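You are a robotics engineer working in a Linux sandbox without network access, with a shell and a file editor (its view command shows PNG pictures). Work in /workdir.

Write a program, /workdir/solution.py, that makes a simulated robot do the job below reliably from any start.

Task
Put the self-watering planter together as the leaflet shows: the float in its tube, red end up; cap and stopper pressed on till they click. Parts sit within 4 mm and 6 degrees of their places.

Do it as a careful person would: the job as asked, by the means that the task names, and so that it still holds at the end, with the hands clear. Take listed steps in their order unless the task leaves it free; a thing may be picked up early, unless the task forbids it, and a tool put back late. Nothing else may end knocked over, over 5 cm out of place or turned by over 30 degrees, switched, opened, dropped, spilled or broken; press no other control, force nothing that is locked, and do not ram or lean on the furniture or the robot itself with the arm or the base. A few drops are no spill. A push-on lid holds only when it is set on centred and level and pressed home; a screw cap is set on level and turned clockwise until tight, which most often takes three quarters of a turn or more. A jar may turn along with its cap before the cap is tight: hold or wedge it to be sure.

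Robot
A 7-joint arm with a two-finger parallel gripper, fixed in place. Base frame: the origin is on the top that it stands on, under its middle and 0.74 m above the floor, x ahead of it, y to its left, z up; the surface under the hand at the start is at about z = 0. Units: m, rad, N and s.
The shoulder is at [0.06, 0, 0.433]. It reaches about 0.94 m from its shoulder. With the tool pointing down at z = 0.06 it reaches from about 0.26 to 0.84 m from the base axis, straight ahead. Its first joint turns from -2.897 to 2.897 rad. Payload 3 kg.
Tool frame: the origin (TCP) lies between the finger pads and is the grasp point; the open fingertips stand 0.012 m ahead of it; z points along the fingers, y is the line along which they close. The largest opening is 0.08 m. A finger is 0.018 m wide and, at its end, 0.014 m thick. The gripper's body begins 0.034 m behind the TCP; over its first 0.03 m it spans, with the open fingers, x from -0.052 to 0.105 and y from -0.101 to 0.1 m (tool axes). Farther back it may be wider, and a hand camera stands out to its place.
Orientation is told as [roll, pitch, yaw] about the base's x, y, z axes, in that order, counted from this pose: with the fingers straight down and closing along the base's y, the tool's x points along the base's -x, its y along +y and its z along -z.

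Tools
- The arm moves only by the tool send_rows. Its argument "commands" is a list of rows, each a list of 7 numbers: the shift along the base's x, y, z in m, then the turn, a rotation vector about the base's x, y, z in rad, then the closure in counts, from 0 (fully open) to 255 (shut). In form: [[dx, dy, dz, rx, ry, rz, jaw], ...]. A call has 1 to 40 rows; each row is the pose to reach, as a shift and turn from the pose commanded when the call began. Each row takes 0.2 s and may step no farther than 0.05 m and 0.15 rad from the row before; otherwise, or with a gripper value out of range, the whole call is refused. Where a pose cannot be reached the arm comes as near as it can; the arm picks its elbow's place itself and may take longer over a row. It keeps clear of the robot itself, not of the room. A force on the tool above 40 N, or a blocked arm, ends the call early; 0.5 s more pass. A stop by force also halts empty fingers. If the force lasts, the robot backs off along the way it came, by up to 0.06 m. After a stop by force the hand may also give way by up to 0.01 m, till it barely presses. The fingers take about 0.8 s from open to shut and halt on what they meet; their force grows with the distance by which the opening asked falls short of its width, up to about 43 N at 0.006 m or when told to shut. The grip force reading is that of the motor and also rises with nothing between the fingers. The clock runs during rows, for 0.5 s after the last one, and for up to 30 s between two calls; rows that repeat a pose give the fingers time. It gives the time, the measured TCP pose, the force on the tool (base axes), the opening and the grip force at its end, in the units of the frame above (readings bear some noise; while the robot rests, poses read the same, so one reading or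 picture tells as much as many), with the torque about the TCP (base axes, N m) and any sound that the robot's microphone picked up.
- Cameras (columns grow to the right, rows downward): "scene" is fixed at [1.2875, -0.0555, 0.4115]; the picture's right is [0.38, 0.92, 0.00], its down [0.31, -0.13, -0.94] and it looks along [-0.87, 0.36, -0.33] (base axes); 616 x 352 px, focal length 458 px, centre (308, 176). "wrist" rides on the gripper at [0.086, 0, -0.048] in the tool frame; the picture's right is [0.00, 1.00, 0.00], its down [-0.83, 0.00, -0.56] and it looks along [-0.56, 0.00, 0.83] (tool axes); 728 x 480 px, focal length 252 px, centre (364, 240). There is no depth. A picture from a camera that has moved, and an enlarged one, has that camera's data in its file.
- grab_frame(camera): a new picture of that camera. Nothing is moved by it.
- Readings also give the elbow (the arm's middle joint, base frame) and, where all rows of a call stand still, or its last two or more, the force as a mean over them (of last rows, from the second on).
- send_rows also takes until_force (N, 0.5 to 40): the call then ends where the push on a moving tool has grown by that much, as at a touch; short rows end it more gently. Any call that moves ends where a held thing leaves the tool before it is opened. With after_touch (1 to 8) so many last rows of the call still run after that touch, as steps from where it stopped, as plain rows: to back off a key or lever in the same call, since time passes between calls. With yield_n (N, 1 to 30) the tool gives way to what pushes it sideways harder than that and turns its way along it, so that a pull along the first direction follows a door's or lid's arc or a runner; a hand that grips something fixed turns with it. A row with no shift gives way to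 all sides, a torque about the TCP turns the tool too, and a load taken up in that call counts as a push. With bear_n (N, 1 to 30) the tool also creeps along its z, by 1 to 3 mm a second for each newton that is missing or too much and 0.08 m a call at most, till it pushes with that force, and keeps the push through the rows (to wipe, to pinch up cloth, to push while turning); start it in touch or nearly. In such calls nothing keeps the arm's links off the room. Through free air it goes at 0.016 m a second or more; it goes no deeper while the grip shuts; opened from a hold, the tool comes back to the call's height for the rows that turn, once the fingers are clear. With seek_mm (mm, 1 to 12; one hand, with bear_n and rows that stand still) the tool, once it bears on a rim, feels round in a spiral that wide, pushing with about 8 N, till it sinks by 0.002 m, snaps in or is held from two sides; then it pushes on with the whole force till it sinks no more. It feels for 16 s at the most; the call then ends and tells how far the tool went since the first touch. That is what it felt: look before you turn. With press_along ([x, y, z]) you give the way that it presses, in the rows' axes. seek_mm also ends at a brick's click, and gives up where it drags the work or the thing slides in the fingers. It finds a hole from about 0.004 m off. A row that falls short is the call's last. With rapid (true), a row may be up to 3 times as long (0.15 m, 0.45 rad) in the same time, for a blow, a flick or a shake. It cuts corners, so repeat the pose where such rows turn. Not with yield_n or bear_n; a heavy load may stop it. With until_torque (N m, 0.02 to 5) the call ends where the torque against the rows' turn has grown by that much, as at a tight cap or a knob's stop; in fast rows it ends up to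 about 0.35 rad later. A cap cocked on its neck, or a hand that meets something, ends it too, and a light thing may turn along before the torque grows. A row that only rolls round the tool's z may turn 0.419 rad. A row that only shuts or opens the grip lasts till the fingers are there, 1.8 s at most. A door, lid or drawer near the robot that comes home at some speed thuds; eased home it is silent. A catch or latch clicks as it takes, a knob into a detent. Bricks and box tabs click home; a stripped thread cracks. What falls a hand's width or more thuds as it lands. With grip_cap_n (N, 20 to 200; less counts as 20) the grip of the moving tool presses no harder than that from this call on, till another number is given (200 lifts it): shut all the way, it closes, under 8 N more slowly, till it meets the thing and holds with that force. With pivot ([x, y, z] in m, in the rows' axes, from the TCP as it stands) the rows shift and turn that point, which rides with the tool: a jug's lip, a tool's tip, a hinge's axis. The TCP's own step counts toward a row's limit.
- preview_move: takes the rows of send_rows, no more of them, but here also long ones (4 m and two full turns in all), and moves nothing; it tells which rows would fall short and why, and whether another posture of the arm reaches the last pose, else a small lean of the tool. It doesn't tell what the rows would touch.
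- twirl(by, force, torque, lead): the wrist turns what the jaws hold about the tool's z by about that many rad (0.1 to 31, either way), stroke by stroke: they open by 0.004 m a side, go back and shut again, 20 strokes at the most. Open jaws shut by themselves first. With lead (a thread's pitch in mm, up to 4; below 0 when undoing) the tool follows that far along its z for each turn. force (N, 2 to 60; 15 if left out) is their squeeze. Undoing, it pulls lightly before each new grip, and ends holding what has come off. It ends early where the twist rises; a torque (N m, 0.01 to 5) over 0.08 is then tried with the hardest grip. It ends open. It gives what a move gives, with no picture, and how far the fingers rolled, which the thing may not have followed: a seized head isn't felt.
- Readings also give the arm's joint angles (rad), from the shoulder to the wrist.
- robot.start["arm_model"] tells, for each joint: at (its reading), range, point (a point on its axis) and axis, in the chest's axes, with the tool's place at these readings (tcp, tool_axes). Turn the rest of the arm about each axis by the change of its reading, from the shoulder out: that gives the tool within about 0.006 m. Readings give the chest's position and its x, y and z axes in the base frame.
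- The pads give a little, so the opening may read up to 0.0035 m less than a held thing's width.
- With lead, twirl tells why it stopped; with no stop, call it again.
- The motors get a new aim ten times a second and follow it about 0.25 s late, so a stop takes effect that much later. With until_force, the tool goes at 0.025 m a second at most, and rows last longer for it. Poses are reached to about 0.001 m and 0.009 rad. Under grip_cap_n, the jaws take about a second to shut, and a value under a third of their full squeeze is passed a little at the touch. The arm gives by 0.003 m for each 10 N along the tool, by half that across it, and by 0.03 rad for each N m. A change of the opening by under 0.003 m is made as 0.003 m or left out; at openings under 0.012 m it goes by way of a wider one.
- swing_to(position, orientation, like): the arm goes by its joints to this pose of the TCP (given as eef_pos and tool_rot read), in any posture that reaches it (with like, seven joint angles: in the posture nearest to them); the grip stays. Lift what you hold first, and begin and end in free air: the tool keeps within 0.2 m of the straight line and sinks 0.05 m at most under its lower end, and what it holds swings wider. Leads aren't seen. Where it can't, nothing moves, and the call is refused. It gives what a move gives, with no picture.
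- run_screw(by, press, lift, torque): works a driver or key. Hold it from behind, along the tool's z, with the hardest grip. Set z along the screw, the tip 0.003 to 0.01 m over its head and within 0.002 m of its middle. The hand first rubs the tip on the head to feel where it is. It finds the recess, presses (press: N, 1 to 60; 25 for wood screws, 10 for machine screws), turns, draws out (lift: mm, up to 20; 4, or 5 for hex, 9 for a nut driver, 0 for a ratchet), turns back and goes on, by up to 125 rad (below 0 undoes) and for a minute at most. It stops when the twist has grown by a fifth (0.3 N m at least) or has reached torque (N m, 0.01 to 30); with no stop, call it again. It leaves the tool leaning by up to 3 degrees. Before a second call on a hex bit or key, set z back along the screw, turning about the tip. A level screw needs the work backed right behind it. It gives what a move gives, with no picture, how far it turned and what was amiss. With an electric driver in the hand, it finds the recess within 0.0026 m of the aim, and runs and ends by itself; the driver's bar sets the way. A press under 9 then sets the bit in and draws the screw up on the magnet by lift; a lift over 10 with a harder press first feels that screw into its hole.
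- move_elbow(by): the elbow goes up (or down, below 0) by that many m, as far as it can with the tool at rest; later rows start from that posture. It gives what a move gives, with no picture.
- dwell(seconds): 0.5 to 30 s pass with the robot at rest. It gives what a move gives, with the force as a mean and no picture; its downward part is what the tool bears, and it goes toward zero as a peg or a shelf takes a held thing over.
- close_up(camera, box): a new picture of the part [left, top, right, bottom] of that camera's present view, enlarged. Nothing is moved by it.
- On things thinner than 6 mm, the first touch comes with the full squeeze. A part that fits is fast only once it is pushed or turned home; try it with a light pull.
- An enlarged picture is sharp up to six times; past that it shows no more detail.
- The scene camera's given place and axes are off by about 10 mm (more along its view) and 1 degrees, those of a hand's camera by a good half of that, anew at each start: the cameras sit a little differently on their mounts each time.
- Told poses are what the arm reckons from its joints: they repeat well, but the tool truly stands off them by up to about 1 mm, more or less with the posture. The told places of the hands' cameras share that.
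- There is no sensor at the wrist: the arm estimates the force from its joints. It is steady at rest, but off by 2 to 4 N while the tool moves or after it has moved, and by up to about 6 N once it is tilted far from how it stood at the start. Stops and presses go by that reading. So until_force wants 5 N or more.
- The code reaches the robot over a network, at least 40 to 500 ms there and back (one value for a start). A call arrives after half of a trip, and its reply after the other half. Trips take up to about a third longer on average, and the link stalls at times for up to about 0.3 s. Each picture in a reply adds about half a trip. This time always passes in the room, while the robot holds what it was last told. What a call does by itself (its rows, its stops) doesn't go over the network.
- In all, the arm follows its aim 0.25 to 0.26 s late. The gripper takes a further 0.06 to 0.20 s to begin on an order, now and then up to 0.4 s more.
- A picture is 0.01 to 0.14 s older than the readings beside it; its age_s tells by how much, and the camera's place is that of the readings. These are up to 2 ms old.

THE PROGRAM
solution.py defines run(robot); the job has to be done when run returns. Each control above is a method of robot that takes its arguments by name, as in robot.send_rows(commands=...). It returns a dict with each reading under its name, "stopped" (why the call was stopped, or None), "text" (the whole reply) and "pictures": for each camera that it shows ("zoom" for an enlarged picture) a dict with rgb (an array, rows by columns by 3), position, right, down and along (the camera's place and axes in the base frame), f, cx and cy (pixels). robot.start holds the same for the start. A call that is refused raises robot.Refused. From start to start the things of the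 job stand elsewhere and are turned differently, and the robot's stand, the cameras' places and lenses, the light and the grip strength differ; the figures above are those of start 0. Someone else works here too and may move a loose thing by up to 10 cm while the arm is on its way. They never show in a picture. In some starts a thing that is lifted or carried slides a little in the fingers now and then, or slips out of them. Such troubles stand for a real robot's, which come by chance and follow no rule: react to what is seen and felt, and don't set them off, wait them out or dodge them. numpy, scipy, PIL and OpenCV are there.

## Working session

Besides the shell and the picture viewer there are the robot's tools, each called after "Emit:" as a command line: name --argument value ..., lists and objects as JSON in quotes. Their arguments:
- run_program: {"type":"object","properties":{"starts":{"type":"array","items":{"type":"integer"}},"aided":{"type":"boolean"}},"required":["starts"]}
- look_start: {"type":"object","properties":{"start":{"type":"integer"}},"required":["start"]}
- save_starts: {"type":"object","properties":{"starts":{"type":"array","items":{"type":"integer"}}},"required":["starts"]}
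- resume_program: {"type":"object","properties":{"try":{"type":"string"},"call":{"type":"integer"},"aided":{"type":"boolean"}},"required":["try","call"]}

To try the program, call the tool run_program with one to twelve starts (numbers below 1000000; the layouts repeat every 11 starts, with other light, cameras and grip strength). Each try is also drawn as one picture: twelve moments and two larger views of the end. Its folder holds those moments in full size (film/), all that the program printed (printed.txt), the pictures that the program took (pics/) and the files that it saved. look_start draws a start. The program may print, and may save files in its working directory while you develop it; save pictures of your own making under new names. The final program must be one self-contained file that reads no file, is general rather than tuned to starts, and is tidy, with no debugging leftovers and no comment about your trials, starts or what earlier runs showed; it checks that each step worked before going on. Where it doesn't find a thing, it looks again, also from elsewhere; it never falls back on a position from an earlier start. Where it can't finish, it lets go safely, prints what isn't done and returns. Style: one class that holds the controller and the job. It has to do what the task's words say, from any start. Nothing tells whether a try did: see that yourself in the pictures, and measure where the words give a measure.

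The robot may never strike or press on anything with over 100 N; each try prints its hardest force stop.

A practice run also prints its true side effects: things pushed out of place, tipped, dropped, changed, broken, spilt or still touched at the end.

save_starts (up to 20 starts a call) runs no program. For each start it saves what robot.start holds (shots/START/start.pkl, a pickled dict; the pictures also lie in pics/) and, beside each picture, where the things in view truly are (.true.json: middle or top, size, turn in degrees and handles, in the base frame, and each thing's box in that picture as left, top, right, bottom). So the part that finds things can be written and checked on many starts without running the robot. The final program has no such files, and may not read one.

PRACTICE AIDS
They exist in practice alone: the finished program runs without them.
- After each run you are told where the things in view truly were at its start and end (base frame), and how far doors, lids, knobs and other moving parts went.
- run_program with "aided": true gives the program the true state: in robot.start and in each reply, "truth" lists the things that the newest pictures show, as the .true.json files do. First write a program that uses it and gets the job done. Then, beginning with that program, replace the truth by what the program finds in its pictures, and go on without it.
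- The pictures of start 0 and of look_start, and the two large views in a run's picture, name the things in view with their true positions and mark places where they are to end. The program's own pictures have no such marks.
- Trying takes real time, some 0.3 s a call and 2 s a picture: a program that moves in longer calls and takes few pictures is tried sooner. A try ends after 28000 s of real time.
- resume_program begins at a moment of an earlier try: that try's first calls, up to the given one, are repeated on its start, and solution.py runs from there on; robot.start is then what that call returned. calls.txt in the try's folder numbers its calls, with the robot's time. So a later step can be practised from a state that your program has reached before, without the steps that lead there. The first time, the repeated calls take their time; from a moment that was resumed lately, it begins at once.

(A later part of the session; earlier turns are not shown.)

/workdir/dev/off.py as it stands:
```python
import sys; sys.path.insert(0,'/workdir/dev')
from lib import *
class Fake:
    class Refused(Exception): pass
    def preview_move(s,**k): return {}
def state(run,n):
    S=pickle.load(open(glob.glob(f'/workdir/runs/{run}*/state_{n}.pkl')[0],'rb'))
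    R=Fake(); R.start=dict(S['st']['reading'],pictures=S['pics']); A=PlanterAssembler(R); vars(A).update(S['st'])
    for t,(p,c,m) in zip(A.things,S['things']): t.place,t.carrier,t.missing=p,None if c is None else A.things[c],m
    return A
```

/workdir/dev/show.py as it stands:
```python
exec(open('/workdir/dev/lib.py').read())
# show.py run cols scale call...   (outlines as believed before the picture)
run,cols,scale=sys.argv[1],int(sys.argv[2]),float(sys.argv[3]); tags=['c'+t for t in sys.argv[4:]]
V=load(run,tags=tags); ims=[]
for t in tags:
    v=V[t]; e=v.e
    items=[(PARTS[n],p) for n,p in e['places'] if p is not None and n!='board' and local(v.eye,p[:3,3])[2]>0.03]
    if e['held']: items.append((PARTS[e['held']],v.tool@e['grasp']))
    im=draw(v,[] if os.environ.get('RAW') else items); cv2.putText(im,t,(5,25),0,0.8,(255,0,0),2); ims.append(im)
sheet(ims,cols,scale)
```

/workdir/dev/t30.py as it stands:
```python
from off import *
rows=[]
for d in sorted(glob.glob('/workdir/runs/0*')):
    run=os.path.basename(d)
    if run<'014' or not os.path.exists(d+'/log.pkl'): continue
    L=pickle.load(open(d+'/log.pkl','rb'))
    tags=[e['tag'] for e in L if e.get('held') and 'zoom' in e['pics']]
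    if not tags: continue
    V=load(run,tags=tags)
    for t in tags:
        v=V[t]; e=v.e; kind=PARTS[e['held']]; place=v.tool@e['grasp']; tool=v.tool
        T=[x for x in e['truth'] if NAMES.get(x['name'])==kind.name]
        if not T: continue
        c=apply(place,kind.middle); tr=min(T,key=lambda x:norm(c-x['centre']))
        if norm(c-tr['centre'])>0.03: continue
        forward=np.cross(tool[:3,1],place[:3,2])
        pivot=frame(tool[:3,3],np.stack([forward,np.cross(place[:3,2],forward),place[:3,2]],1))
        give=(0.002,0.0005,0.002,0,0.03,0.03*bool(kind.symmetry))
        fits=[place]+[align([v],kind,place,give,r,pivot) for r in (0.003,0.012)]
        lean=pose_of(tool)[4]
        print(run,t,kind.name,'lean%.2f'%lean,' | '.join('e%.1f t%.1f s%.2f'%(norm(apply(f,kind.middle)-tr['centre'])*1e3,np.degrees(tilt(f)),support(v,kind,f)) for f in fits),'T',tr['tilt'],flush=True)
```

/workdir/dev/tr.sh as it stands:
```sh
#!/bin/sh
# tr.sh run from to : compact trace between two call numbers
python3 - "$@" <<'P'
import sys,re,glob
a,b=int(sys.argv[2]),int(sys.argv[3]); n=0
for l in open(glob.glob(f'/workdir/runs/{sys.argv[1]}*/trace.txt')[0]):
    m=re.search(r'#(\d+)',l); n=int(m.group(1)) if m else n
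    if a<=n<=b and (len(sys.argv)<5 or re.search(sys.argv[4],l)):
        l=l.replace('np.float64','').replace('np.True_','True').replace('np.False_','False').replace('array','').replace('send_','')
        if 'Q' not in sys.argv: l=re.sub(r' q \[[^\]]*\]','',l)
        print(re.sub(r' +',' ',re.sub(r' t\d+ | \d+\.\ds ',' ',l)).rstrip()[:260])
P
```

```bash
cd /workdir/dev; sed -i "s/NAMES.get(x\['name'\])==kind.name/NAMES.get(x['name']) is kind/" t30.py; time python3 t30.py > /tmp/t30.txt; sort -k3,3 -s /tmp/t30.txt | cut -c1-130 | grep -v -E " (cap|deck|basket) " | sed 's/_start/_/' 
```

```text
014_0 c164 float lean-0.12 e0.4 t0.1 s0.25 | e1.3 t0.7 s0.90 | e1.4 t0.3 s0.96 T 0
015_1 c188 float lean-0.00 e5.9 t0.3 s0.45 | e3.9 t0.8 s0.89 | e3.6 t0.5 s0.91 T 3
015_4 c104 float lean-0.12 e0.8 t0.2 s0.90 | e1.1 t0.4 s1.00 | e1.0 t0.4 s1.00 T 1
015_7 c89 float lean-0.13 e1.3 t0.4 s0.16 | e2.7 t1.0 s0.91 | e2.5 t1.0 s0.90 T 0
017_1 c134 float lean-0.12 e1.2 t0.1 s0.26 | e1.7 t1.3 s0.88 | e1.6 t1.1 s0.90 T 0
017_4 c103 float lean-0.12 e0.9 t0.2 s0.90 | e1.6 t0.4 s0.98 | e1.6 t0.5 s0.98 T 1
018_10 c98 float lean-0.13 e1.1 t0.4 s0.70 | e1.8 t0.3 s0.85 | e2.2 t0.2 s0.86 T 1
018_2 c105 float lean-0.00 e0.7 t0.2 s0.35 | e2.3 t1.5 s0.96 | e2.6 t1.3 s1.00 T 0
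018_3 c92 float lean-0.13 e0.7 t0.3 s0.96 | e0.7 t1.4 s0.94 | e1.0 t1.0 s0.96 T 1
018_5 c113 float lean-0.13 e0.9 t0.2 s0.89 | e1.5 t0.2 s0.98 | e1.8 t0.1 s0.98 T 1
018_6 c92 float lean-0.01 e0.4 t0.4 s0.47 | e2.7 t1.0 s0.98 | e2.7 t0.5 s0.96 T 1
018_9 c98 float lean-0.12 e1.1 t0.2 s0.66 | e0.6 t0.5 s0.88 | e2.7 t0.8 s1.00 T 0
020_2 c93 float lean0.01 e0.7 t0.2 s0.56 | e1.7 t1.1 s0.96 | e2.3 t0.6 s1.00 T 0
020_7 c89 float lean-0.12 e1.9 t0.3 s0.19 | e3.6 t1.1 s0.92 | e3.3 t1.1 s0.92 T 0
028_8 c180 float lean-0.12 e0.5 t0.3 s0.78 | e0.3 t0.4 s0.94 | e0.4 t0.7 s0.98 T 0
029_0 c325 float lean-0.00 e1.0 t0.3 s0.61 | e1.6 t0.3 s0.91 | e2.0 t1.0 s0.89 T 1
029_6 c188 float lean-0.11 e1.0 t0.2 s0.88 | e2.1 t0.5 s0.96 | e2.6 t0.3 s0.98 T 1
029_6 c206 float lean-0.10 e2.6 t0.3 s0.32 | e2.3 t0.3 s0.98 | e2.3 t0.4 s0.98 T 1
029_6 c250 float lean-0.11 e6.5 t0.2 s0.82 | e2.9 t3.0 s0.89 | e2.7 t2.9 s0.89 T 5
029_6 c279 float lean-0.12 e0.6 t0.2 s0.84 | e0.5 t0.8 s0.81 | e1.6 t0.5 s0.84 T 0
029_6 c297 float lean-0.15 e4.1 t0.4 s0.86 | e2.6 t1.2 s0.82 | e2.7 t1.3 s0.88 T 5
029_6 c391 float lean-0.70 e1.1 t0.3 s0.80 | e1.8 t1.3 s0.88 | e1.8 t1.4 s0.88 T 1
029_6 c397 float lean-0.67 e2.3 t0.2 s0.87 | e1.7 t0.5 s0.86 | e1.7 t0.7 s0.86 T 2
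029_6 c417 float lean-0.68 e4.1 t0.2 s0.54 | e1.4 t0.8 s0.86 | e1.6 t1.4 s0.86 T 5
029_6 c429 float lean-0.70 e1.3 t0.3 s0.60 | e1.6 t1.0 s0.87 | e1.9 t0.5 s0.86 T 3
029_6 c458 float lean-0.12 e0.4 t0.3 s0.21 | e2.7 t0.5 s0.98 | e2.5 t0.4 s1.00 T 0
029_6 c476 float lean-0.12 e2.3 t0.0 s0.54 | e3.2 t0.1 s0.96 | e2.9 t0.1 s0.98 T 0
029_6 c520 float lean-0.12 e3.4 t0.2 s0.67 | e2.1 t2.2 s0.94 | e2.7 t4.0 s1.00 T 6
029_6 c549 float lean-0.12 e0.9 t0.4 s0.83 | e0.9 t0.8 s0.83 | e2.8 t1.5 s0.90 T 0
029_6 c567 float lean-0.13 e3.9 t0.2 s0.82 | e2.8 t1.4 s0.88 | e2.6 t1.7 s0.88 T 5
029_6 c611 float lean-0.16 e8.4 t0.3 s0.79 | e5.2 t1.9 s0.77 | e0.8 t7.4 s0.81 T 12
029_6 c868 float lean-0.80 e0.6 t0.2 s0.69 | e2.0 t1.8 s0.89 | e2.1 t1.9 s0.89 T 1
029_6 c901 float lean-0.77 e1.9 t0.2 s0.11 | e2.0 t0.4 s0.88 | e2.0 t0.5 s0.88 T 1
029_6 c919 float lean-0.76 e3.1 t0.3 s0.63 | e2.0 t0.5 s0.87 | e2.0 t0.7 s0.87 T 2
029_6 c963 float lean-0.75 e2.3 t0.1 s0.29 | e1.5 t1.2 s0.91 | e1.5 t1.3 s0.91 T 1
030_10 c528 float lean-0.13 e1.6 t0.4 s0.40 | e2.8 t1.3 s0.96 | e3.0 t1.0 s0.96 T 0
015_1 c262 seedling lean0.62 e2.2 t0.2 s0.16 | e0.7 t0.6 s0.71 | e0.7 t0.6 s0.73 T 1
015_1 c296 seedling lean0.71 e14.2 t0.4 s0.04 | e12.3 t6.1 s0.31 | e5.3 t0.1 s0.35 T 6
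015_4 c182 seedling lean0.62 e0.5 t0.1 s0.21 | e0.8 t0.2 s0.79 | e0.8 t0.1 s0.77 T 0
015_4 c202 seedling lean0.62 e0.8 t0.2 s0.35 | e0.9 t0.6 s0.80 | e0.9 t0.6 s0.80 T 1
015_4 c226 seedling lean0.70 e18.1 t0.2 s0.00 | e18.1 t0.2 s0.00 | e3.8 t4.3 s0.07 T 40
015_4 c240 seedling lean0.78 e3.3 t0.5 s0.09 | e3.3 t0.5 s0.09 | e7.8 t0.7 s0.11 T 36
015_4 c246 seedling lean0.78 e7.2 t0.2 s0.06 | e7.2 t0.2 s0.07 | e7.7 t0.1 s0.09 T 35
015_4 c252 seedling lean0.78 e7.3 t0.0 s0.07 | e7.3 t0.0 s0.07 | e8.4 t0.5 s0.10 T 36
015_4 c258 seedling lean0.79 e5.0 t0.3 s0.10 | e8.4 t0.4 s0.10 | e6.1 t0.4 s0.11 T 36
015_4 c305 seedling lean-1.20 e13.1 t0.3 s0.02 | e13.1 t0.3 s0.02 | e14.8 t0.9 s0.21 T 53
015_4 c334 seedling lean-1.20 e21.4 t0.1 s0.09 | e18.0 t0.8 s0.11 | e10.7 t7.9 s0.24 T 5
015_7 c175 seedling lean0.62 e2.3 t0.2 s0.15 | e1.6 t0.2 s0.36 | e1.3 t0.2 s0.42 T 0
015_7 c223 seedling lean0.55 e8.4 t0.1 s0.04 | e1.3 t7.0 s0.19 | e1.4 t7.3 s0.29 T 8
017_1 c213 seedling lean-0.01 e0.8 t0.4 s0.16 | e1.6 t0.7 s0.43 | e2.6 t1.8 s0.53 T 1
017_1 c231 seedling lean0.78 e0.5 t0.2 s0.17 | e2.2 t0.5 s0.69 | e2.2 t0.5 s0.68 T 1
017_4 c182 seedling lean0.69 e0.9 t0.1 s0.66 | e1.0 t0.6 s0.77 | e0.9 t0.6 s0.76 T 0
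017_4 c238 seedling lean0.70 e0.3 t0.2 s0.37 | e1.0 t0.3 s0.71 | e1.1 t0.1 s0.68 T 0
017_4 c258 seedling lean0.79 e1.0 t0.4 s0.62 | e0.4 t0.5 s0.78 | e0.5 t0.5 s0.79 T 0
018_3 c161 seedling lean0.00 e1.0 t0.1 s0.26 | e0.3 t0.3 s0.31 | e0.6 t1.7 s0.29 T 0
018_3 c179 seedling lean0.81 e1.2 t0.2 s0.28 | e0.9 t0.4 s0.70 | e0.9 t0.2 s0.71 T 0
018_5 c182 seedling lean0.00 e0.3 t0.3 s0.30 | e1.0 t1.2 s0.43 | e1.4 t0.8 s0.42 T 0
018_5 c200 seedling lean0.80 e1.1 t0.3 s0.20 | e1.4 t0.4 s0.78 | e1.4 t0.4 s0.78 T 1
018_6 c183 seedling lean0.00 e1.4 t0.3 s0.32 | e1.5 t0.8 s0.52 | e1.4 t0.9 s0.59 T 0
018_6 c217 seedling lean1.10 e0.8 t0.3 s0.25 | e1.1 t0.6 s0.81 | e1.1 t0.7 s0.82 T 0
018_9 c190 seedling lean0.00 e0.6 t0.2 s0.23 | e1.1 t0.2 s0.44 | e1.0 t2.5 s0.41 T 0
018_9 c212 seedling lean0.80 e2.0 t0.2 s0.43 | e2.2 t0.3 s0.74 | e2.2 t0.3 s0.76 T 0
020_2 c166 seedling lean0.00 e0.3 t0.2 s0.30 | e0.9 t1.7 s0.46 | e0.9 t1.7 s0.48 T 0
020_2 c184 seedling lean0.80 e1.2 t0.3 s0.25 | e2.2 t0.4 s0.70 | e2.1 t0.7 s0.65 T 0
020_7 c158 seedling lean0.00 e1.9 t0.4 s0.34 | e1.5 t0.7 s0.49 | e1.5 t0.5 s0.47 T 0
020_7 c176 seedling lean0.80 e1.9 t0.3 s0.23 | e1.6 t0.7 s0.80 | e1.6 t0.6 s0.78 T 0
028_8 c249 seedling lean0.79 e0.5 t0.4 s0.59 | e1.2 t0.7 s0.87 | e1.2 t0.6 s0.89 T 1
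028_8 c275 seedling lean0.87 e1.2 t0.4 s0.08 | e0.6 t3.9 s0.73 | e0.7 t4.0 s0.77 T 4
029_0 c572 seedling lean0.80 e2.5 t0.2 s0.66 | e2.6 t0.4 s0.69 | e2.6 t0.4 s0.73 T 0
029_10 c1187 seedling lean0.88 e1.1 t0.2 s0.08 | e2.0 t0.2 s0.71 | e2.1 t0.2 s0.77 T 1
030_10 c672 seedling lean-0.00 e1.8 t0.1 s0.38 | e2.3 t2.5 s0.54 | e2.3 t2.6 s0.55 T 0
030_10 c690 seedling lean0.80 e1.2 t0.2 s0.55 | e2.0 t0.4 s0.73 | e2.0 t0.2 s0.75 T 0
030_6 c527 seedling lean1.00 e4.6 t0.3 s0.00 | e0.7 t3.1 s0.15 | e5.5 t0.5 s0.35 T 6
030_6 c530 seedling lean0.97 e5.7 t0.1 s0.17 | e5.6 t0.2 s0.34 | e5.5 t0.3 s0.35 T 4
030_6 c536 seedling lean0.95 e5.2 t0.3 s0.31 | e5.1 t0.5 s0.30 | e5.2 t0.6 s0.35 T 4
030_6 c542 seedling lean0.93 e5.2 t0.4 s0.36 | e5.3 t1.2 s0.38 | e5.2 t0.5 s0.39 T 4
030_6 c548 seedling lean0.93 e5.4 t0.4 s0.33 | e5.3 t1.1 s0.37 | e5.3 t0.9 s0.35 T 4
030_6 c554 seedling lean0.95 e5.4 t0.3 s0.19 | e5.7 t1.4 s0.38 | e5.6 t0.5 s0.33 T 4
030_6 c560 seedling lean0.94 e6.2 t0.1 s0.19 | e6.1 t0.8 s0.38 | e6.1 t0.7 s0.38 T 4
030_6 c566 seedling lean0.93 e5.5 t0.4 s0.27 | e5.5 t0.5 s0.36 | e5.5 t0.5 s0.41 T 4
030_6 c572 seedling lean0.93 e5.5 t0.1 s0.32 | e5.5 t0.1 s0.37 | e5.3 t0.4 s0.35 T 3
030_6 c578 seedling lean0.93 e6.2 t0.2 s0.35 | e6.3 t0.3 s0.38 | e6.2 t0.1 s0.35 T 3
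030_6 c584 seedling lean0.93 e5.3 t0.2 s0.39 | e5.3 t0.2 s0.38 | e5.3 t0.2 s0.38 T 3
030_6 c590 seedling lean0.93 e11.2 t0.4 s0.02 | e5.0 t0.5 s0.15 | e4.0 t5.3 s0.23 T 1
030_6 c596 seedling lean0.90 e9.7 t0.4 s0.05 | e4.8 t3.5 s0.11 | e4.5 t4.3 s0.06 T 3
030_6 c602 seedling lean0.87 e8.6 t0.3 s0.04 | e4.0 t6.6 s0.06 | e4.1 t6.4 s0.08 T 5
030_6 c608 seedling lean0.93 e5.8 t0.2 s0.04 | e4.8 t0.7 s0.11 | e4.4 t1.4 s0.08 T 1
030_6 c614 seedling lean0.96 e4.3 t0.2 s0.04 | e4.5 t3.2 s0.11 | e4.6 t1.8 s0.11 T 1
030_6 c643 seedling lean0.80 e0.7 t0.4 s0.31 | e1.9 t0.4 s0.71 | e1.9 t0.4 s0.76 T 0
015_1 c90 stopper lean-0.12 e1.0 t0.3 s0.82 | e1.5 t0.9 s0.86 | e1.4 t0.9 s0.88 T 0
015_4 c62 stopper lean-0.42 e2.3 t0.2 s0.36 | e3.1 t2.1 s0.75 | e3.6 t2.4 s0.72 T 0
015_7 c53 stopper lean-0.12 e1.1 t0.2 s0.71 | e2.1 t0.2 s0.97 | e2.0 t0.2 s0.97 T 0
017_1 c98 stopper lean-0.12 e0.9 t0.2 s0.59 | e1.0 t0.2 s0.96 | e1.1 t0.4 s0.96 T 1
017_4 c67 stopper lean-0.42 e1.0 t0.1 s0.52 | e1.6 t0.4 s0.55 | e1.2 t1.7 s0.59 T 1
018_10 c62 stopper lean-0.42 e1.0 t0.2 s0.59 | e1.3 t0.8 s0.86 | e1.3 t0.7 s0.85 T 1
018_2 c69 stopper lean-0.42 e0.5 t0.0 s0.57 | e1.1 t1.4 s0.62 | e0.9 t2.1 s0.60 T 0
018_3 c56 stopper lean-0.42 e0.7 t0.2 s0.67 | e0.6 t1.0 s0.63 | e0.5 t1.2 s0.61 T 0
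018_5 c71 stopper lean-0.42 e0.7 t0.2 s0.52 | e6.1 t3.1 s0.78 | e7.0 t4.5 s0.80 T 0
018_6 c56 stopper lean-0.12 e0.4 t0.3 s0.61 | e2.1 t0.5 s0.94 | e2.1 t0.5 s0.95 T 1
018_9 c62 stopper lean-0.42 e1.2 t0.2 s0.63 | e1.4 t0.4 s0.57 | e3.7 t3.0 s0.67 T 0
020_2 c57 stopper lean-0.42 e0.4 t0.1 s0.54 | e1.2 t1.0 s0.60 | e1.2 t1.0 s0.60 T 1
020_7 c53 stopper lean-0.12 e1.6 t0.4 s0.78 | e2.6 t0.3 s0.93 | e2.6 t0.5 s0.95 T 0
027_8 c138 stopper lean-0.32 e0.9 t0.4 s0.51 | e1.1 t0.9 s0.62 | e5.1 t3.2 s0.67 T 1
029_0 c120 stopper lean0.00 e8.3 t0.2 s0.20 | e7.1 t0.5 s0.38 | e7.3 t0.5 s0.43 T 121
029_0 c138 stopper lean0.00 e7.1 t0.3 s0.38 | e6.9 t1.0 s0.42 | e6.3 t0.5 s0.54 T 120
029_0 c182 stopper lean0.03 e6.1 t0.6 s0.36 | e6.8 t2.5 s0.36 | e6.0 t6.7 s0.47 T 116
029_0 c211 stopper lean1.11 e1.5 t0.2 s1.00 | e1.8 t0.2 s0.98 | e1.8 t0.2 s0.98 T 4
029_10 c109 stopper lean-0.41 e1.1 t0.0 s0.70 | e1.4 t0.7 s0.71 | e1.2 t1.2 s0.80 T 1
030_10 c118 stopper lean-0.42 e0.7 t0.1 s0.81 | e1.4 t0.9 s0.84 | e1.5 t0.8 s0.88 T 1
030_6 c104 stopper lean-0.22 e1.0 t0.1 s0.56 | e3.1 t0.3 s0.77 | e3.2 t0.3 s0.77 T 0
015_1 c113 tube lean-0.00 e1.0 t0.2 s0.36 | e1.1 t1.6 s0.40 | e1.0 t1.4 s0.40 T 0
015_1 c119 tube lean0.02 e0.5 t0.1 s0.53 | e0.6 t0.1 s0.53 | e0.5 t0.1 s0.50 T 1
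015_1 c125 tube lean0.02 e0.8 t0.1 s0.53 | e1.2 t0.4 s0.53 | e1.1 t0.4 s0.53 T 1
015_1 c131 tube lean0.02 e1.3 t0.1 s0.46 | e1.0 t0.4 s0.47 | e1.0 t0.4 s0.47 T 1
015_1 c137 tube lean0.03 e0.8 t0.5 s0.55 | e0.8 t0.4 s0.53 | e0.7 t0.3 s0.55 T 1
015_1 c143 tube lean0.02 e1.2 t0.2 s0.50 | e1.4 t0.5 s0.47 | e1.3 t0.6 s0.47 T 1
015_4 c87 tube lean0.00 e1.2 t0.3 s0.46 | e1.0 t0.6 s0.51 | e1.3 t0.7 s0.51 T 1
015_7 c72 tube lean0.00 e1.1 t0.2 s0.29 | e1.7 t1.3 s0.49 | e1.7 t1.2 s0.51 T 1
017_1 c117 tube lean-0.00 e0.9 t0.2 s0.21 | e1.7 t2.1 s0.35 | e3.4 t3.8 s0.40 T 1
017_4 c86 tube lean-0.00 e2.0 t0.5 s0.24 | e1.6 t1.8 s0.21 | e1.6 t2.0 s0.26 T 1
018_10 c81 tube lean-0.00 e1.6 t0.2 s0.28 | e2.1 t1.1 s0.29 | e3.3 t1.0 s0.27 T 1
018_2 c88 tube lean0.01 e1.1 t0.3 s0.35 | e2.7 t0.6 s0.38 | e2.4 t0.8 s0.38 T 0
018_3 c75 tube lean-0.00 e0.6 t0.3 s0.56 | e1.3 t0.9 s0.54 | e1.4 t0.8 s0.54 T 1
018_5 c96 tube lean-0.00 e1.6 t0.4 s0.12 | e1.6 t1.4 s0.14 | e1.4 t1.4 s0.17 T 1
018_6 c75 tube lean0.00 e1.1 t0.3 s0.31 | e2.2 t1.1 s0.62 | e2.1 t1.2 s0.62 T 0
018_9 c81 tube lean-0.01 e1.0 t0.4 s0.38 | e0.8 t1.9 s0.37 | e1.3 t2.2 s0.41 T 1
020_2 c76 tube lean0.00 e1.2 t0.2 s0.62 | e1.2 t0.9 s0.65 | e2.1 t1.5 s0.57 T 0
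020_7 c72 tube lean0.00 e1.9 t0.3 s0.15 | e2.5 t1.4 s0.41 | e2.5 t1.3 s0.44 T 1
028_8 c157 tube lean0.01 e0.2 t0.2 s0.44 | e1.1 t1.1 s0.44 | e1.1 t1.0 s0.44 T 0
029_0 c284 tube lean0.00 e1.1 t0.2 s0.47 | e0.8 t1.9 s0.62 | e0.8 t1.8 s0.62 T 1
029_10 c188 tube lean0.49 e4.6 t0.4 s0.08 | e4.6 t3.7 s0.41 | e10.2 t7.5 s0.10 T 5
029_10 c191 tube lean0.72 e6.1 t0.2 s0.37 | e4.9 t0.2 s0.33 | e1.0 t0.0 s0.55 T 8
029_10 c209 tube lean0.70 e4.1 t0.4 s0.44 | e4.0 t2.1 s0.57 | e3.2 t2.1 s0.65 T 6
029_10 c253 tube lean0.74 e2.3 t0.1 s0.02 | e1.7 t1.6 s0.00 | e1.4 t6.8 s0.00 T 8
029_10 c291 tube lean-0.01 e1.1 t0.7 s0.70 | e1.3 t2.1 s0.80 | e1.7 t2.1 s0.83 T 1
029_10 c309 tube lean0.03 e0.9 t0.4 s0.71 | e1.0 t0.0 s0.83 | e1.0 t0.0 s0.83 T 2
029_10 c353 tube lean0.03 e2.6 t0.1 s0.00 | e4.6 t0.5 s0.00 | e1.1 t0.9 s0.00 T 2
029_10 c391 tube lean0.00 e0.7 t0.3 s0.72 | e0.9 t1.0 s0.71 | e0.8 t1.3 s0.68 T 0
029_10 c409 tube lean0.02 e0.5 t0.1 s0.47 | e1.7 t0.6 s0.44 | e1.7 t0.5 s0.46 T 1
029_10 c453 tube lean0.03 e1.8 t0.4 s0.00 | e1.7 t0.8 s0.00 | e1.7 t0.9 s0.00 T 2
029_10 c491 tube lean-0.00 e1.2 t0.4 s0.72 | e1.7 t1.8 s0.71 | e1.5 t1.8 s0.71 T 1
029_10 c509 tube lean0.03 e0.7 t0.1 s0.46 | e1.0 t0.4 s0.83 | e3.2 t0.3 s0.44 T 1
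029_10 c553 tube lean0.03 e1.4 t0.3 s0.00 | e1.1 t1.2 s0.00 | e1.1 t1.1 s0.00 T 1
029_10 c591 tube lean-0.00 e0.2 t0.4 s0.78 | e1.1 t1.6 s0.78 | e0.8 t1.6 s0.78 T 0
029_10 c609 tube lean0.02 e1.0 t0.3 s0.49 | e2.5 t0.9 s0.46 | e2.5 t0.7 s0.46 T 1
029_10 c653 tube lean0.04 e2.9 t0.3 s0.00 | e4.8 t0.6 s0.00 | e1.8 t1.1 s0.00 T 2
029_10 c691 tube lean-0.01 e0.6 t0.2 s0.82 | e0.4 t0.7 s0.78 | e0.2 t1.2 s0.80 T 0
029_10 c709 tube lean0.02 e1.0 t0.2 s0.61 | e0.7 t0.7 s0.78 | e0.7 t0.6 s0.78 T 1
029_10 c753 tube lean0.02 e2.2 t0.4 s0.00 | e4.3 t0.4 s0.00 | e1.3 t1.5 s0.00 T 2
029_10 c791 tube lean-0.00 e0.9 t0.1 s0.75 | e1.3 t1.0 s0.85 | e1.6 t1.5 s0.80 T 0
029_10 c809 tube lean0.02 e1.0 t0.3 s0.42 | e1.4 t0.5 s0.46 | e1.4 t0.5 s0.49 T 1
029_10 c853 tube lean0.02 e1.5 t0.1 s0.00 | e1.1 t1.2 s0.00 | e1.1 t1.3 s0.00 T 2
029_10 c891 tube lean-0.00 e0.7 t0.2 s0.78 | e1.6 t1.3 s0.76 | e1.3 t1.5 s0.73 T 0
029_10 c909 tube lean0.02 e0.9 t0.1 s0.66 | e1.4 t0.4 s0.68 | e1.4 t0.4 s0.68 T 1
029_10 c953 tube lean0.02 e1.9 t0.2 s0.00 | e4.5 t0.1 s0.00 | e0.8 t1.5 s0.00 T 1
029_10 c991 tube lean0.00 e0.3 t0.2 s0.78 | e1.2 t1.5 s0.73 | e1.1 t1.5 s0.76 T 0
029_10 c1009 tube lean0.02 e0.7 t0.2 s0.56 | e1.2 t0.5 s0.76 | e1.9 t0.5 s0.49 T 1
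029_10 c1053 tube lean0.03 e1.7 t0.3 s0.00 | e3.9 t0.8 s0.00 | e0.9 t0.8 s0.00 T 2
029_6 c147 tube lean-0.70 e8.1 t0.2 s0.12 | e8.4 t0.6 s0.09 | e8.8 t2.7 s0.10 T 176
030_10 c358 tube lean-0.29 e4.7 t86.3 s0.00 | e5.6 t89.7 s0.47 | e7.8 t87.9 s0.45 T 98
030_10 c390 tube lean-1.21 e2.2 t0.5 s0.00 | e3.1 t0.3 s0.00 | e7.2 t10.1 s0.30 T 1
030_10 c393 tube lean-1.03 e7.8 t0.3 s0.20 | e6.2 t0.7 s0.27 | e5.9 t1.0 s0.30 T 10
030_10 c411 tube lean-1.04 e5.4 t0.1 s0.23 | e5.6 t0.3 s0.30 | e6.3 t0.3 s0.33 T 9
030_10 c455 tube lean-1.05 e5.7 t0.3 s0.33 | e5.6 t0.2 s0.37 | e5.7 t0.1 s0.37 T 8
030_10 c487 tube lean-0.00 e0.8 t0.1 s0.68 | e1.4 t1.3 s0.71 | e1.4 t1.2 s0.71 T 0
real	0m23.389s
user	0m22.052s
sys	0m0.591s
```

```bash
cd /workdir; python3 dev/show.py 030_start6 2 0.8 527 530; cp v/a.png v/b1.png; python3 dev/show.py 030_start10 2 0.8 390 393; cp v/a.png v/b2.png; python3 dev/show.py 018_start5 1 0.8 71;cp v/a.png v/b3.png; python3 dev/show.py 015_start1 1 0.8 296; python3 -c "
import cv2,numpy as np
r=lambda n:cv2.imread('/workdir/v/%s.png'%n)
cv2.imwrite('/workdir/v/a.png',np.vstack([r('b1'),r('b2'),np.hstack([r('b3'),r('a')])]))"
```

```text
(no output)
```

View /workdir/v/a.png

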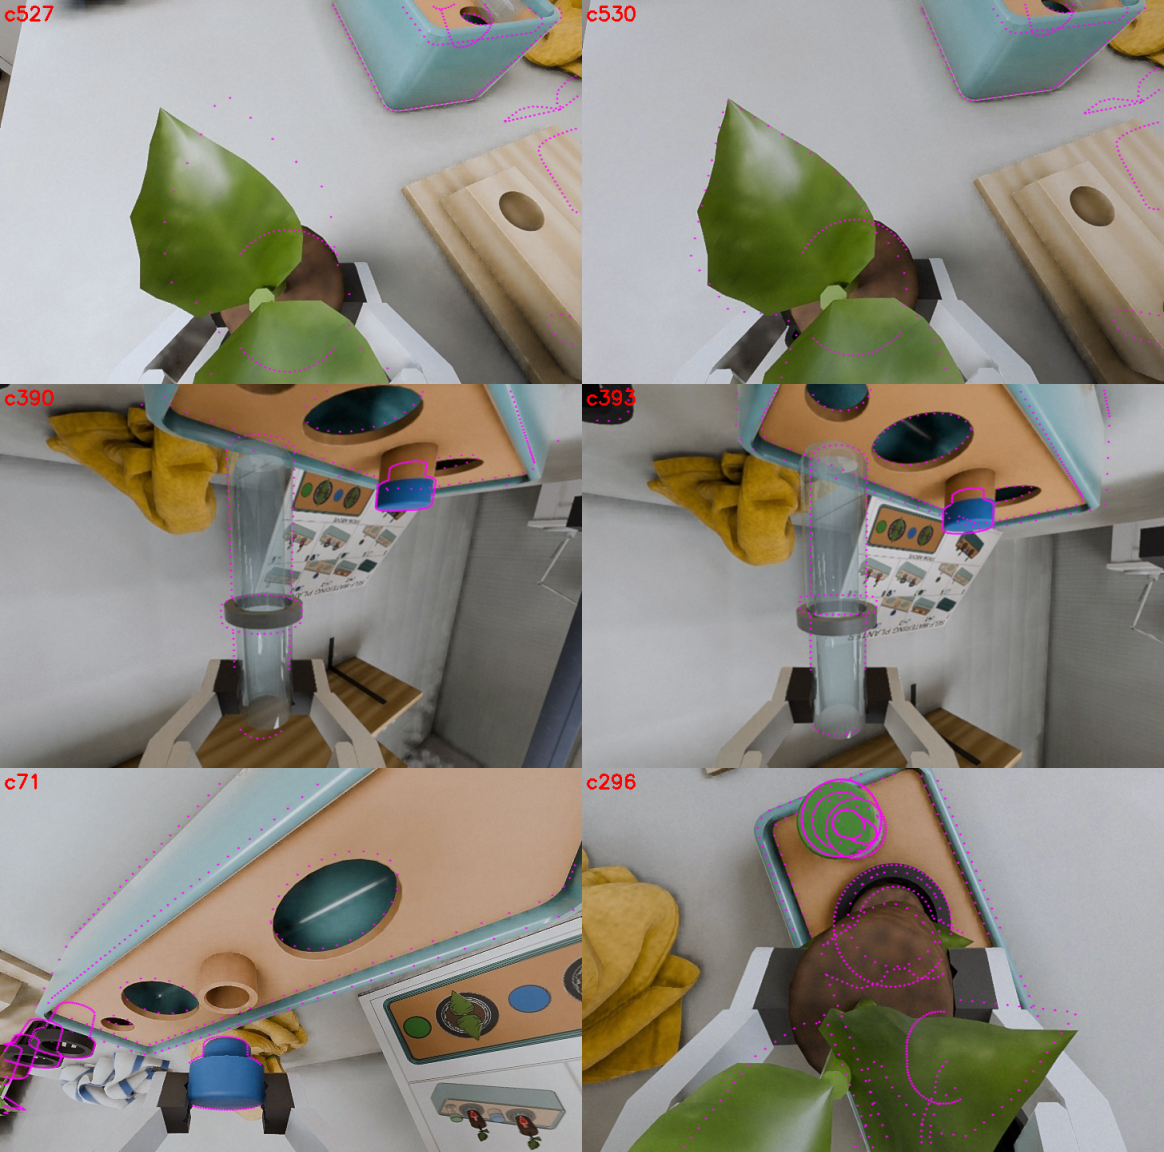

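```bash
cd /workdir; dev/tr.sh 030_start6 490 545 | grep -v "off \[" | cut -c1-200
```

```text
 #490 preview 16 rows: row 13 (row 13: the arm would meet the robot's body; short by 0.098 m and 0.087 rad; another posture of the arm reaches the last p
plan #491 ('seedling', (([0.673, 0.309, 0.067, 3.189, 0.66 , 0. ]), (0.055), ([-0.612, -0.029, 0.79 ]), (5.79)))
 #492 [0.252 0.312 0.147] [ 0.59 -0.24 0. ] gap 0.055 F [-0.1, 0.8, -2.4]
 #493 [0.575 0.286 0.148] [ 3.08 -0.01 -0. ] gap 0.055 F [-0.8, 1.1, -1.7]
 #494 [0.638 0.307 0.111] [-3.1 0.66 0. ] gap 0.055 F [-1.0, 2.8, -0.9]
refresh #495 ['cap', 'seedling', 'seedling']
 #496 [0.639 0.309 0.111] [3.14 0.66 0. ] gap 0.055 F [-0.9, 0.1, -0.8]
 #497 [0.672 0.308 0.067] [3.14 0.66 0. ] gap 0.055 F [-1.3, 1.0, 0.1] 7
between_fingers #498 (True, 'seedling@[0.674 0.308 0.056] err[-0.7 -0.8 0.2] dyaw0.8 tilt0.0/0')
 #499 [0.672 0.308 0.067] [3.13 0.66 0. ] gap 0.0343 F [-1.2, 0.5, 0.5]
 #500 [0.672 0.308 0.101] [ 3.13 0.66 -0. ] gap 0.0343 F [-0.4, 0.6, -1.7]
pick #500 (True, 'seedling', '')
DROP seedling 4
 #502 [0.597 0.325 0.173] [3.11 0.66 0. ] gap 0.0 F [-0.4, -0.1, 0.9]
insert #502 (False, 'seedling')
put_aside #502
 #504 [0.247 0.317 0.242] [ 2.88 0.4 -0. ] gap 0.0 F [-1.0, 1.8, -0.4]
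find_planter #505 (True, 'trough@[0.305 0.298 0.035] err[-1.2 -2. 0. ] dyaw0.7 tilt0.0/0')
 #506 [0.247 0.317 0.243] [ 2.88 0.4 -0. ] gap 0.0796 F [-1.0, 1.9, -0.5]
 #508 [0.539 0.34 0.223] [2.88 0.4 0. ] gap 0.0796 F [-2.1, 0.1, -0.1]
 #511 [0.517 0.306 0.183] [2.36 0. 0. ] gap 0.0796 F [0.3, -0.4, 0.1]
 #514 [0.519 0.306 0.183] [0.26 0. 0. ] gap 0.0796 F [-0.9, 0.2, -1.3]
locate 3 3 0.71 [0.519 0.305 0.028] 85
find #515 (True, 'seedling@[0.519 0.305 0.028] err[-1. -0. -0.5] dyaw-0.9 tilt85.3/84')
plan #515 ('seedling', None)
plan #516 ('seedling', (([ 0.537, 0.305, 0.03 , -0.418, -0.489, 0. ]), (0.065), ([0., 0., 1.]), (7.91)))
 #517 [0.519 0.306 0.183] [0.26 0. 0. ] gap 0.0655 F [-0.9, 0.2, -1.2]
 #518 [0.537 0.304 0.084] [-0.42 -0.49 -0. ] gap 0.0655 F [-1.3, 1.4, 1.2]
refresh #519 ['cap', 'float', 'seedling', 'seedling']
 #520 [0.538 0.305 0.085] [-0.41 -0.49 0. ] gap 0.0655 F [-1.9, 0.3, -0.7]
 #521 [0.539 0.304 0.029] [-0.4 -0.49 -0. ] gap 0.0655 F [-0.9, 0.0, 0.0] 7
between_fingers #522 (True, 'seedling@[0.52 0.305 0.028] err[-0.2 -0.5 -0.5] dyaw0.4 tilt85.3/84')
 #523 [0.539 0.304 0.029] [-0.39 -0.49 -0. ] gap 0.0355 F [-2.1, 0.6, 0.2]
 #524 [0.537 0.305 0.064] [-0.41 -0.48 0.01] gap 0.0355 F [-3.0, 2.0, -1.5]
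pick #524 (True, 'seedling', 'aside')
 #526 [0.533 0.082 0.064] [-0.37 1. 0. ] gap 0.0355 F [1.4, -0.2, -3.7]
sight_load #527 ('seedling@[0.527 0.081 0.077] err[ 0.4 -2.7 -4.9] dyaw1.2 tilt1.7/6', (0.35))
 #529 [0.537 0.084 0.069] [-0.35 0.97 0. ] gap 0.0355 F [0.6, 0.9, -1.8]
sight_load #530 ('seedling@[0.53 0.083 0.081] err[ 0.3 -3. -4.7] dyaw0.5 tilt0.6/4', (0.32))
 #531 [0.539 0.084 0.05 ] [-0.35 0.95 0. ] gap 0.0355 F [0.8, -0.1, 0.8]
 #532 [0.538 0.085 0.05 ] [-0.35 0.96 0.01] gap 0.0355 F [1.0, 1.1, -1.5] 6 row 3: touch
lower #532 (False, 'seedling', ([-0.2, 0.6, 14.7]), 0, ([-0.35, 0.96, 0. ]))
 #533 [0.537 0.085 0.07 ] [-0.36 0.96 -0.01] gap 0.0355 F [1.7, 0.1, -4.1]
 #535 [0.538 0.084 0.07 ] [-0.34 0.95 0.01] gap 0.0355 F [0.2, -0.8, -2.5]
sight_load #536 ('seedling@[0.53 0.084 0.082] err[-0.6 -2.4 -4.9] dyaw0.6 tilt1.2/4', (0.35))
 #537 [0.539 0.083 0.049] [-0.35 0.93 -0. ] gap 0.0355 F [1.8, 0.0, -2.1]
 #538 [0.539 0.083 0.049] [-0.35 0.93 -0. ] gap 0.0355 F [1.4, 0.0, -1.9] 6 row 5: touch
lower #538 (False, 'seedling', ([ 0.5, -0.2, 13.1]), 0, ([-0.35, 0.93, 0. ]))
 #539 [0.539 0.084 0.069] [-0.35 0.94 -0. ] gap 0.0355 F [1.1, -0.7, -3.5]
 #541 [0.539 0.083 0.07 ] [-0.34 0.93 0.01] gap 0.0355 F [0.5, -0.7, -2.6]
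sight_load #542 ('seedling@[0.53 0.083 0.082] err[-0.5 -2. -4.8] dyaw0.5 tilt0.3/4', (0.36))
 #543 [0.539 0.084 0.05 ] [-0.36 0.93 -0. ] gap 0.0355 F [0.6, -0.3, -1.6]
 #544 [0.539 0.084 0.048] [-0.34 0.92 -0. ] gap 0.0355 F [1.5, -0.2, -2.5] 6 row 5: touch
lower #544 (False, 'seedling', ([ 0. , 0.1, 12.3]), 0, ([-0.34, 0.93, 0. ]))
 #545 [0.539 0.084 0.071] [-0.34 0.92 -0. ] gap 0.0355 F [0.5, -1.5, -2.5]
```

```bash
cd /workdir; dev/tr.sh 018_start5 68 85 | grep -v "off \[" | cut -c1-200;  dev/tr.sh 015_start1 290 312 | grep -v "off \[" | cut -c1-200
```

```text
 #68 [0.834 0.235 0.069] [ 1.18 -0.42 -0. ] gap 0.029 F [-0.6, -0.7, -1.7]
pick #68 (True, 'stopper', '')
 #70 [0.408 0.295 0.132] [ 0.97 -0.42 0. ] gap 0.029 F [-0.9, -1.0, -1.8]
sight_load #71 ('stopper@[0.411 0.3 0.117] err[ 3.4 5.2 -2.3] tilt4.5/0', (0.82))
sight_planter #71 (True, 'deck@[0.409 0.297 0.071] err[0.2 1.3 0.6] dyaw0.3 tilt0.0/0')
 #72 [0.405 0.291 0.114] [ 0.97 -0.5 -0. ] gap 0.029 F [-1.5, -0.6, -2.4]
 #73 [0.405 0.292 0.108] [ 0.98 -0.5 0. ] gap 0.029 F [-1.6, -1.8, -1.4] 6 row 5: touch
 #74 [0.408 0.292 0.113] [ 0.98 -0.5 -0.01] gap 0.029 F [-1.2, -0.6, -3.2]
 #75 [0.407 0.291 0.108] [ 0.97 -0.5 -0. ] gap 0.029 F [-0.1, -0.8, -1.2] 6 row 7: touch
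 #76 [0.406 0.293 0.113] [ 0.98 -0.5 0. ] gap 0.029 F [-0.9, -0.6, -1.9]
 #77 [0.406 0.295 0.099] [ 0.98 -0.5 -0. ] gap 0.029 F [-0.7, 1.3, -1.0] 6 row 10: touch
 #78 [0.407 0.294 0.098] [ 0.98 -0.5 -0. ] gap 0.029 F [-2.0, 1.1, 8.8] 12
 #79 [0.407 0.295 0.099] [ 0.98 -0.5 -0. ] gap 0.029 F [-2.2, -0.1, 5.5]
 #80 [0.407 0.295 0.098] [ 0.98 -0.5 -0. ] gap 0.029 F [-4.1, 0.6, 20.8] 20 snap
 #81 [0.407 0.295 0.098] [ 0.98 -0.5 -0. ] gap 0.029 F [-1.7, 2.1, 4.1]
lower #81 (True, 'stopper', ([ 1.1, 3.5, -3.3]), 0, ([ 0.98, -0.5 , -0. ]))
 #82 [0.407 0.295 0.097] [ 0.97 -0.5 -0. ] gap 0.0381 F [-1.9, -0.9, -1.3]
 #83 [0.407 0.294 0.165] [ 0.98 -0.5 -0. ] gap 0.0381 F [-0.8, -1.5, -1.8]
insert #83 (True, 'stopper')
inspect #84 (True, 'stopper@[0.41 0.301 0.086] err[3.3 4.9 1.6] tilt0.0/0', ([1.3, 3.5, 0. ]))
STEP #84 tube
plan #85 ('tube', (([0.645, 0.234, 0.1 , 0.916, 0. , 0. ]), 0.04, ([0., 0., 1.]), (0.87)))
 #290 [0.368 0.271 0.166] [2.77 0.72 0. ] gap 0.0353 F [-0.5, -3.7, 34.9]
 #292 [0.368 0.27 0.164] [2.78 0.7 0.01] gap 0.0357 F [2.8, 0.8, 0.4] row 9: the force on the tool passed its limit at 47 N (the readings are from after the stop)
 #293 [0.367 0.27 0.19 ] [2.78 0.72 0.01] gap 0.0357 F [1.6, 2.3, -1.5]
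 #295 [0.368 0.27 0.162] [2.77 0.71 0. ] gap 0.0357 F [0.8, -4.3, 21.4]
sight_load #296 ('seedling@[0.371 0.273 0.162] err[-1. 4.1 -6.2] dyaw-3.7 tilt0.0/6', (0.4))
sight_carrier #296 (True, 'basket@[0.37 0.268 0.052] err[0.3 0.3 1.1] tilt0.0/0')
 #297 [0.367 0.27 0.16 ] [2.77 0.72 0. ] gap 0.0357 F [1.6, -0.1, -1.7] row 2: the force on the tool passed its limit at 46 N (the readings are from after the stop)
lower #297 (False, 'seedling', (86.2), 11, ([2.77, 0.7 , 0. ]))
 #298 [0.368 0.27 0.16 ] [2.77 0.71 0. ] gap 0.0357 F [1.5, -0.1, -1.4]
insert #298 (False, 'seedling')
insert #298 (False, 'seedling')
insert #298 (False, 'seedling')
 #299 [0.368 0.269 0.158] [2.77 0.71 0. ] gap 0.0357 F [1.6, 1.5, -0.4] 6 row 3: touch
 #300 [0.368 0.269 0.157] [2.77 0.71 0. ] gap 0.0437 F [1.6, 1.8, -1.5]
 #301 [0.367 0.27 0.227] [2.77 0.71 0. ] gap 0.0437 F [0.9, 1.6, -1.8]
put_aside #301
 #303 [0.318 0.304 0.222] [2.62 0.4 0. ] gap 0.0437 F [1.3, 1.1, -1.8]
 #306 [0.385 0.295 0.283] [ 1.05 -0. 0. ] gap 0.0437 F [2.1, 0.9, -1.2]
 #309 [0.401 0.208 0.222] [1.05 0.4 0. ] gap 0.0437 F [1.9, 1.0, -1.3]
 #312 [0.554 0.317 0.222] [ 0.78 0.4 -0. ] gap 0.0437 F [1.2, -0.4, -1.1]
```

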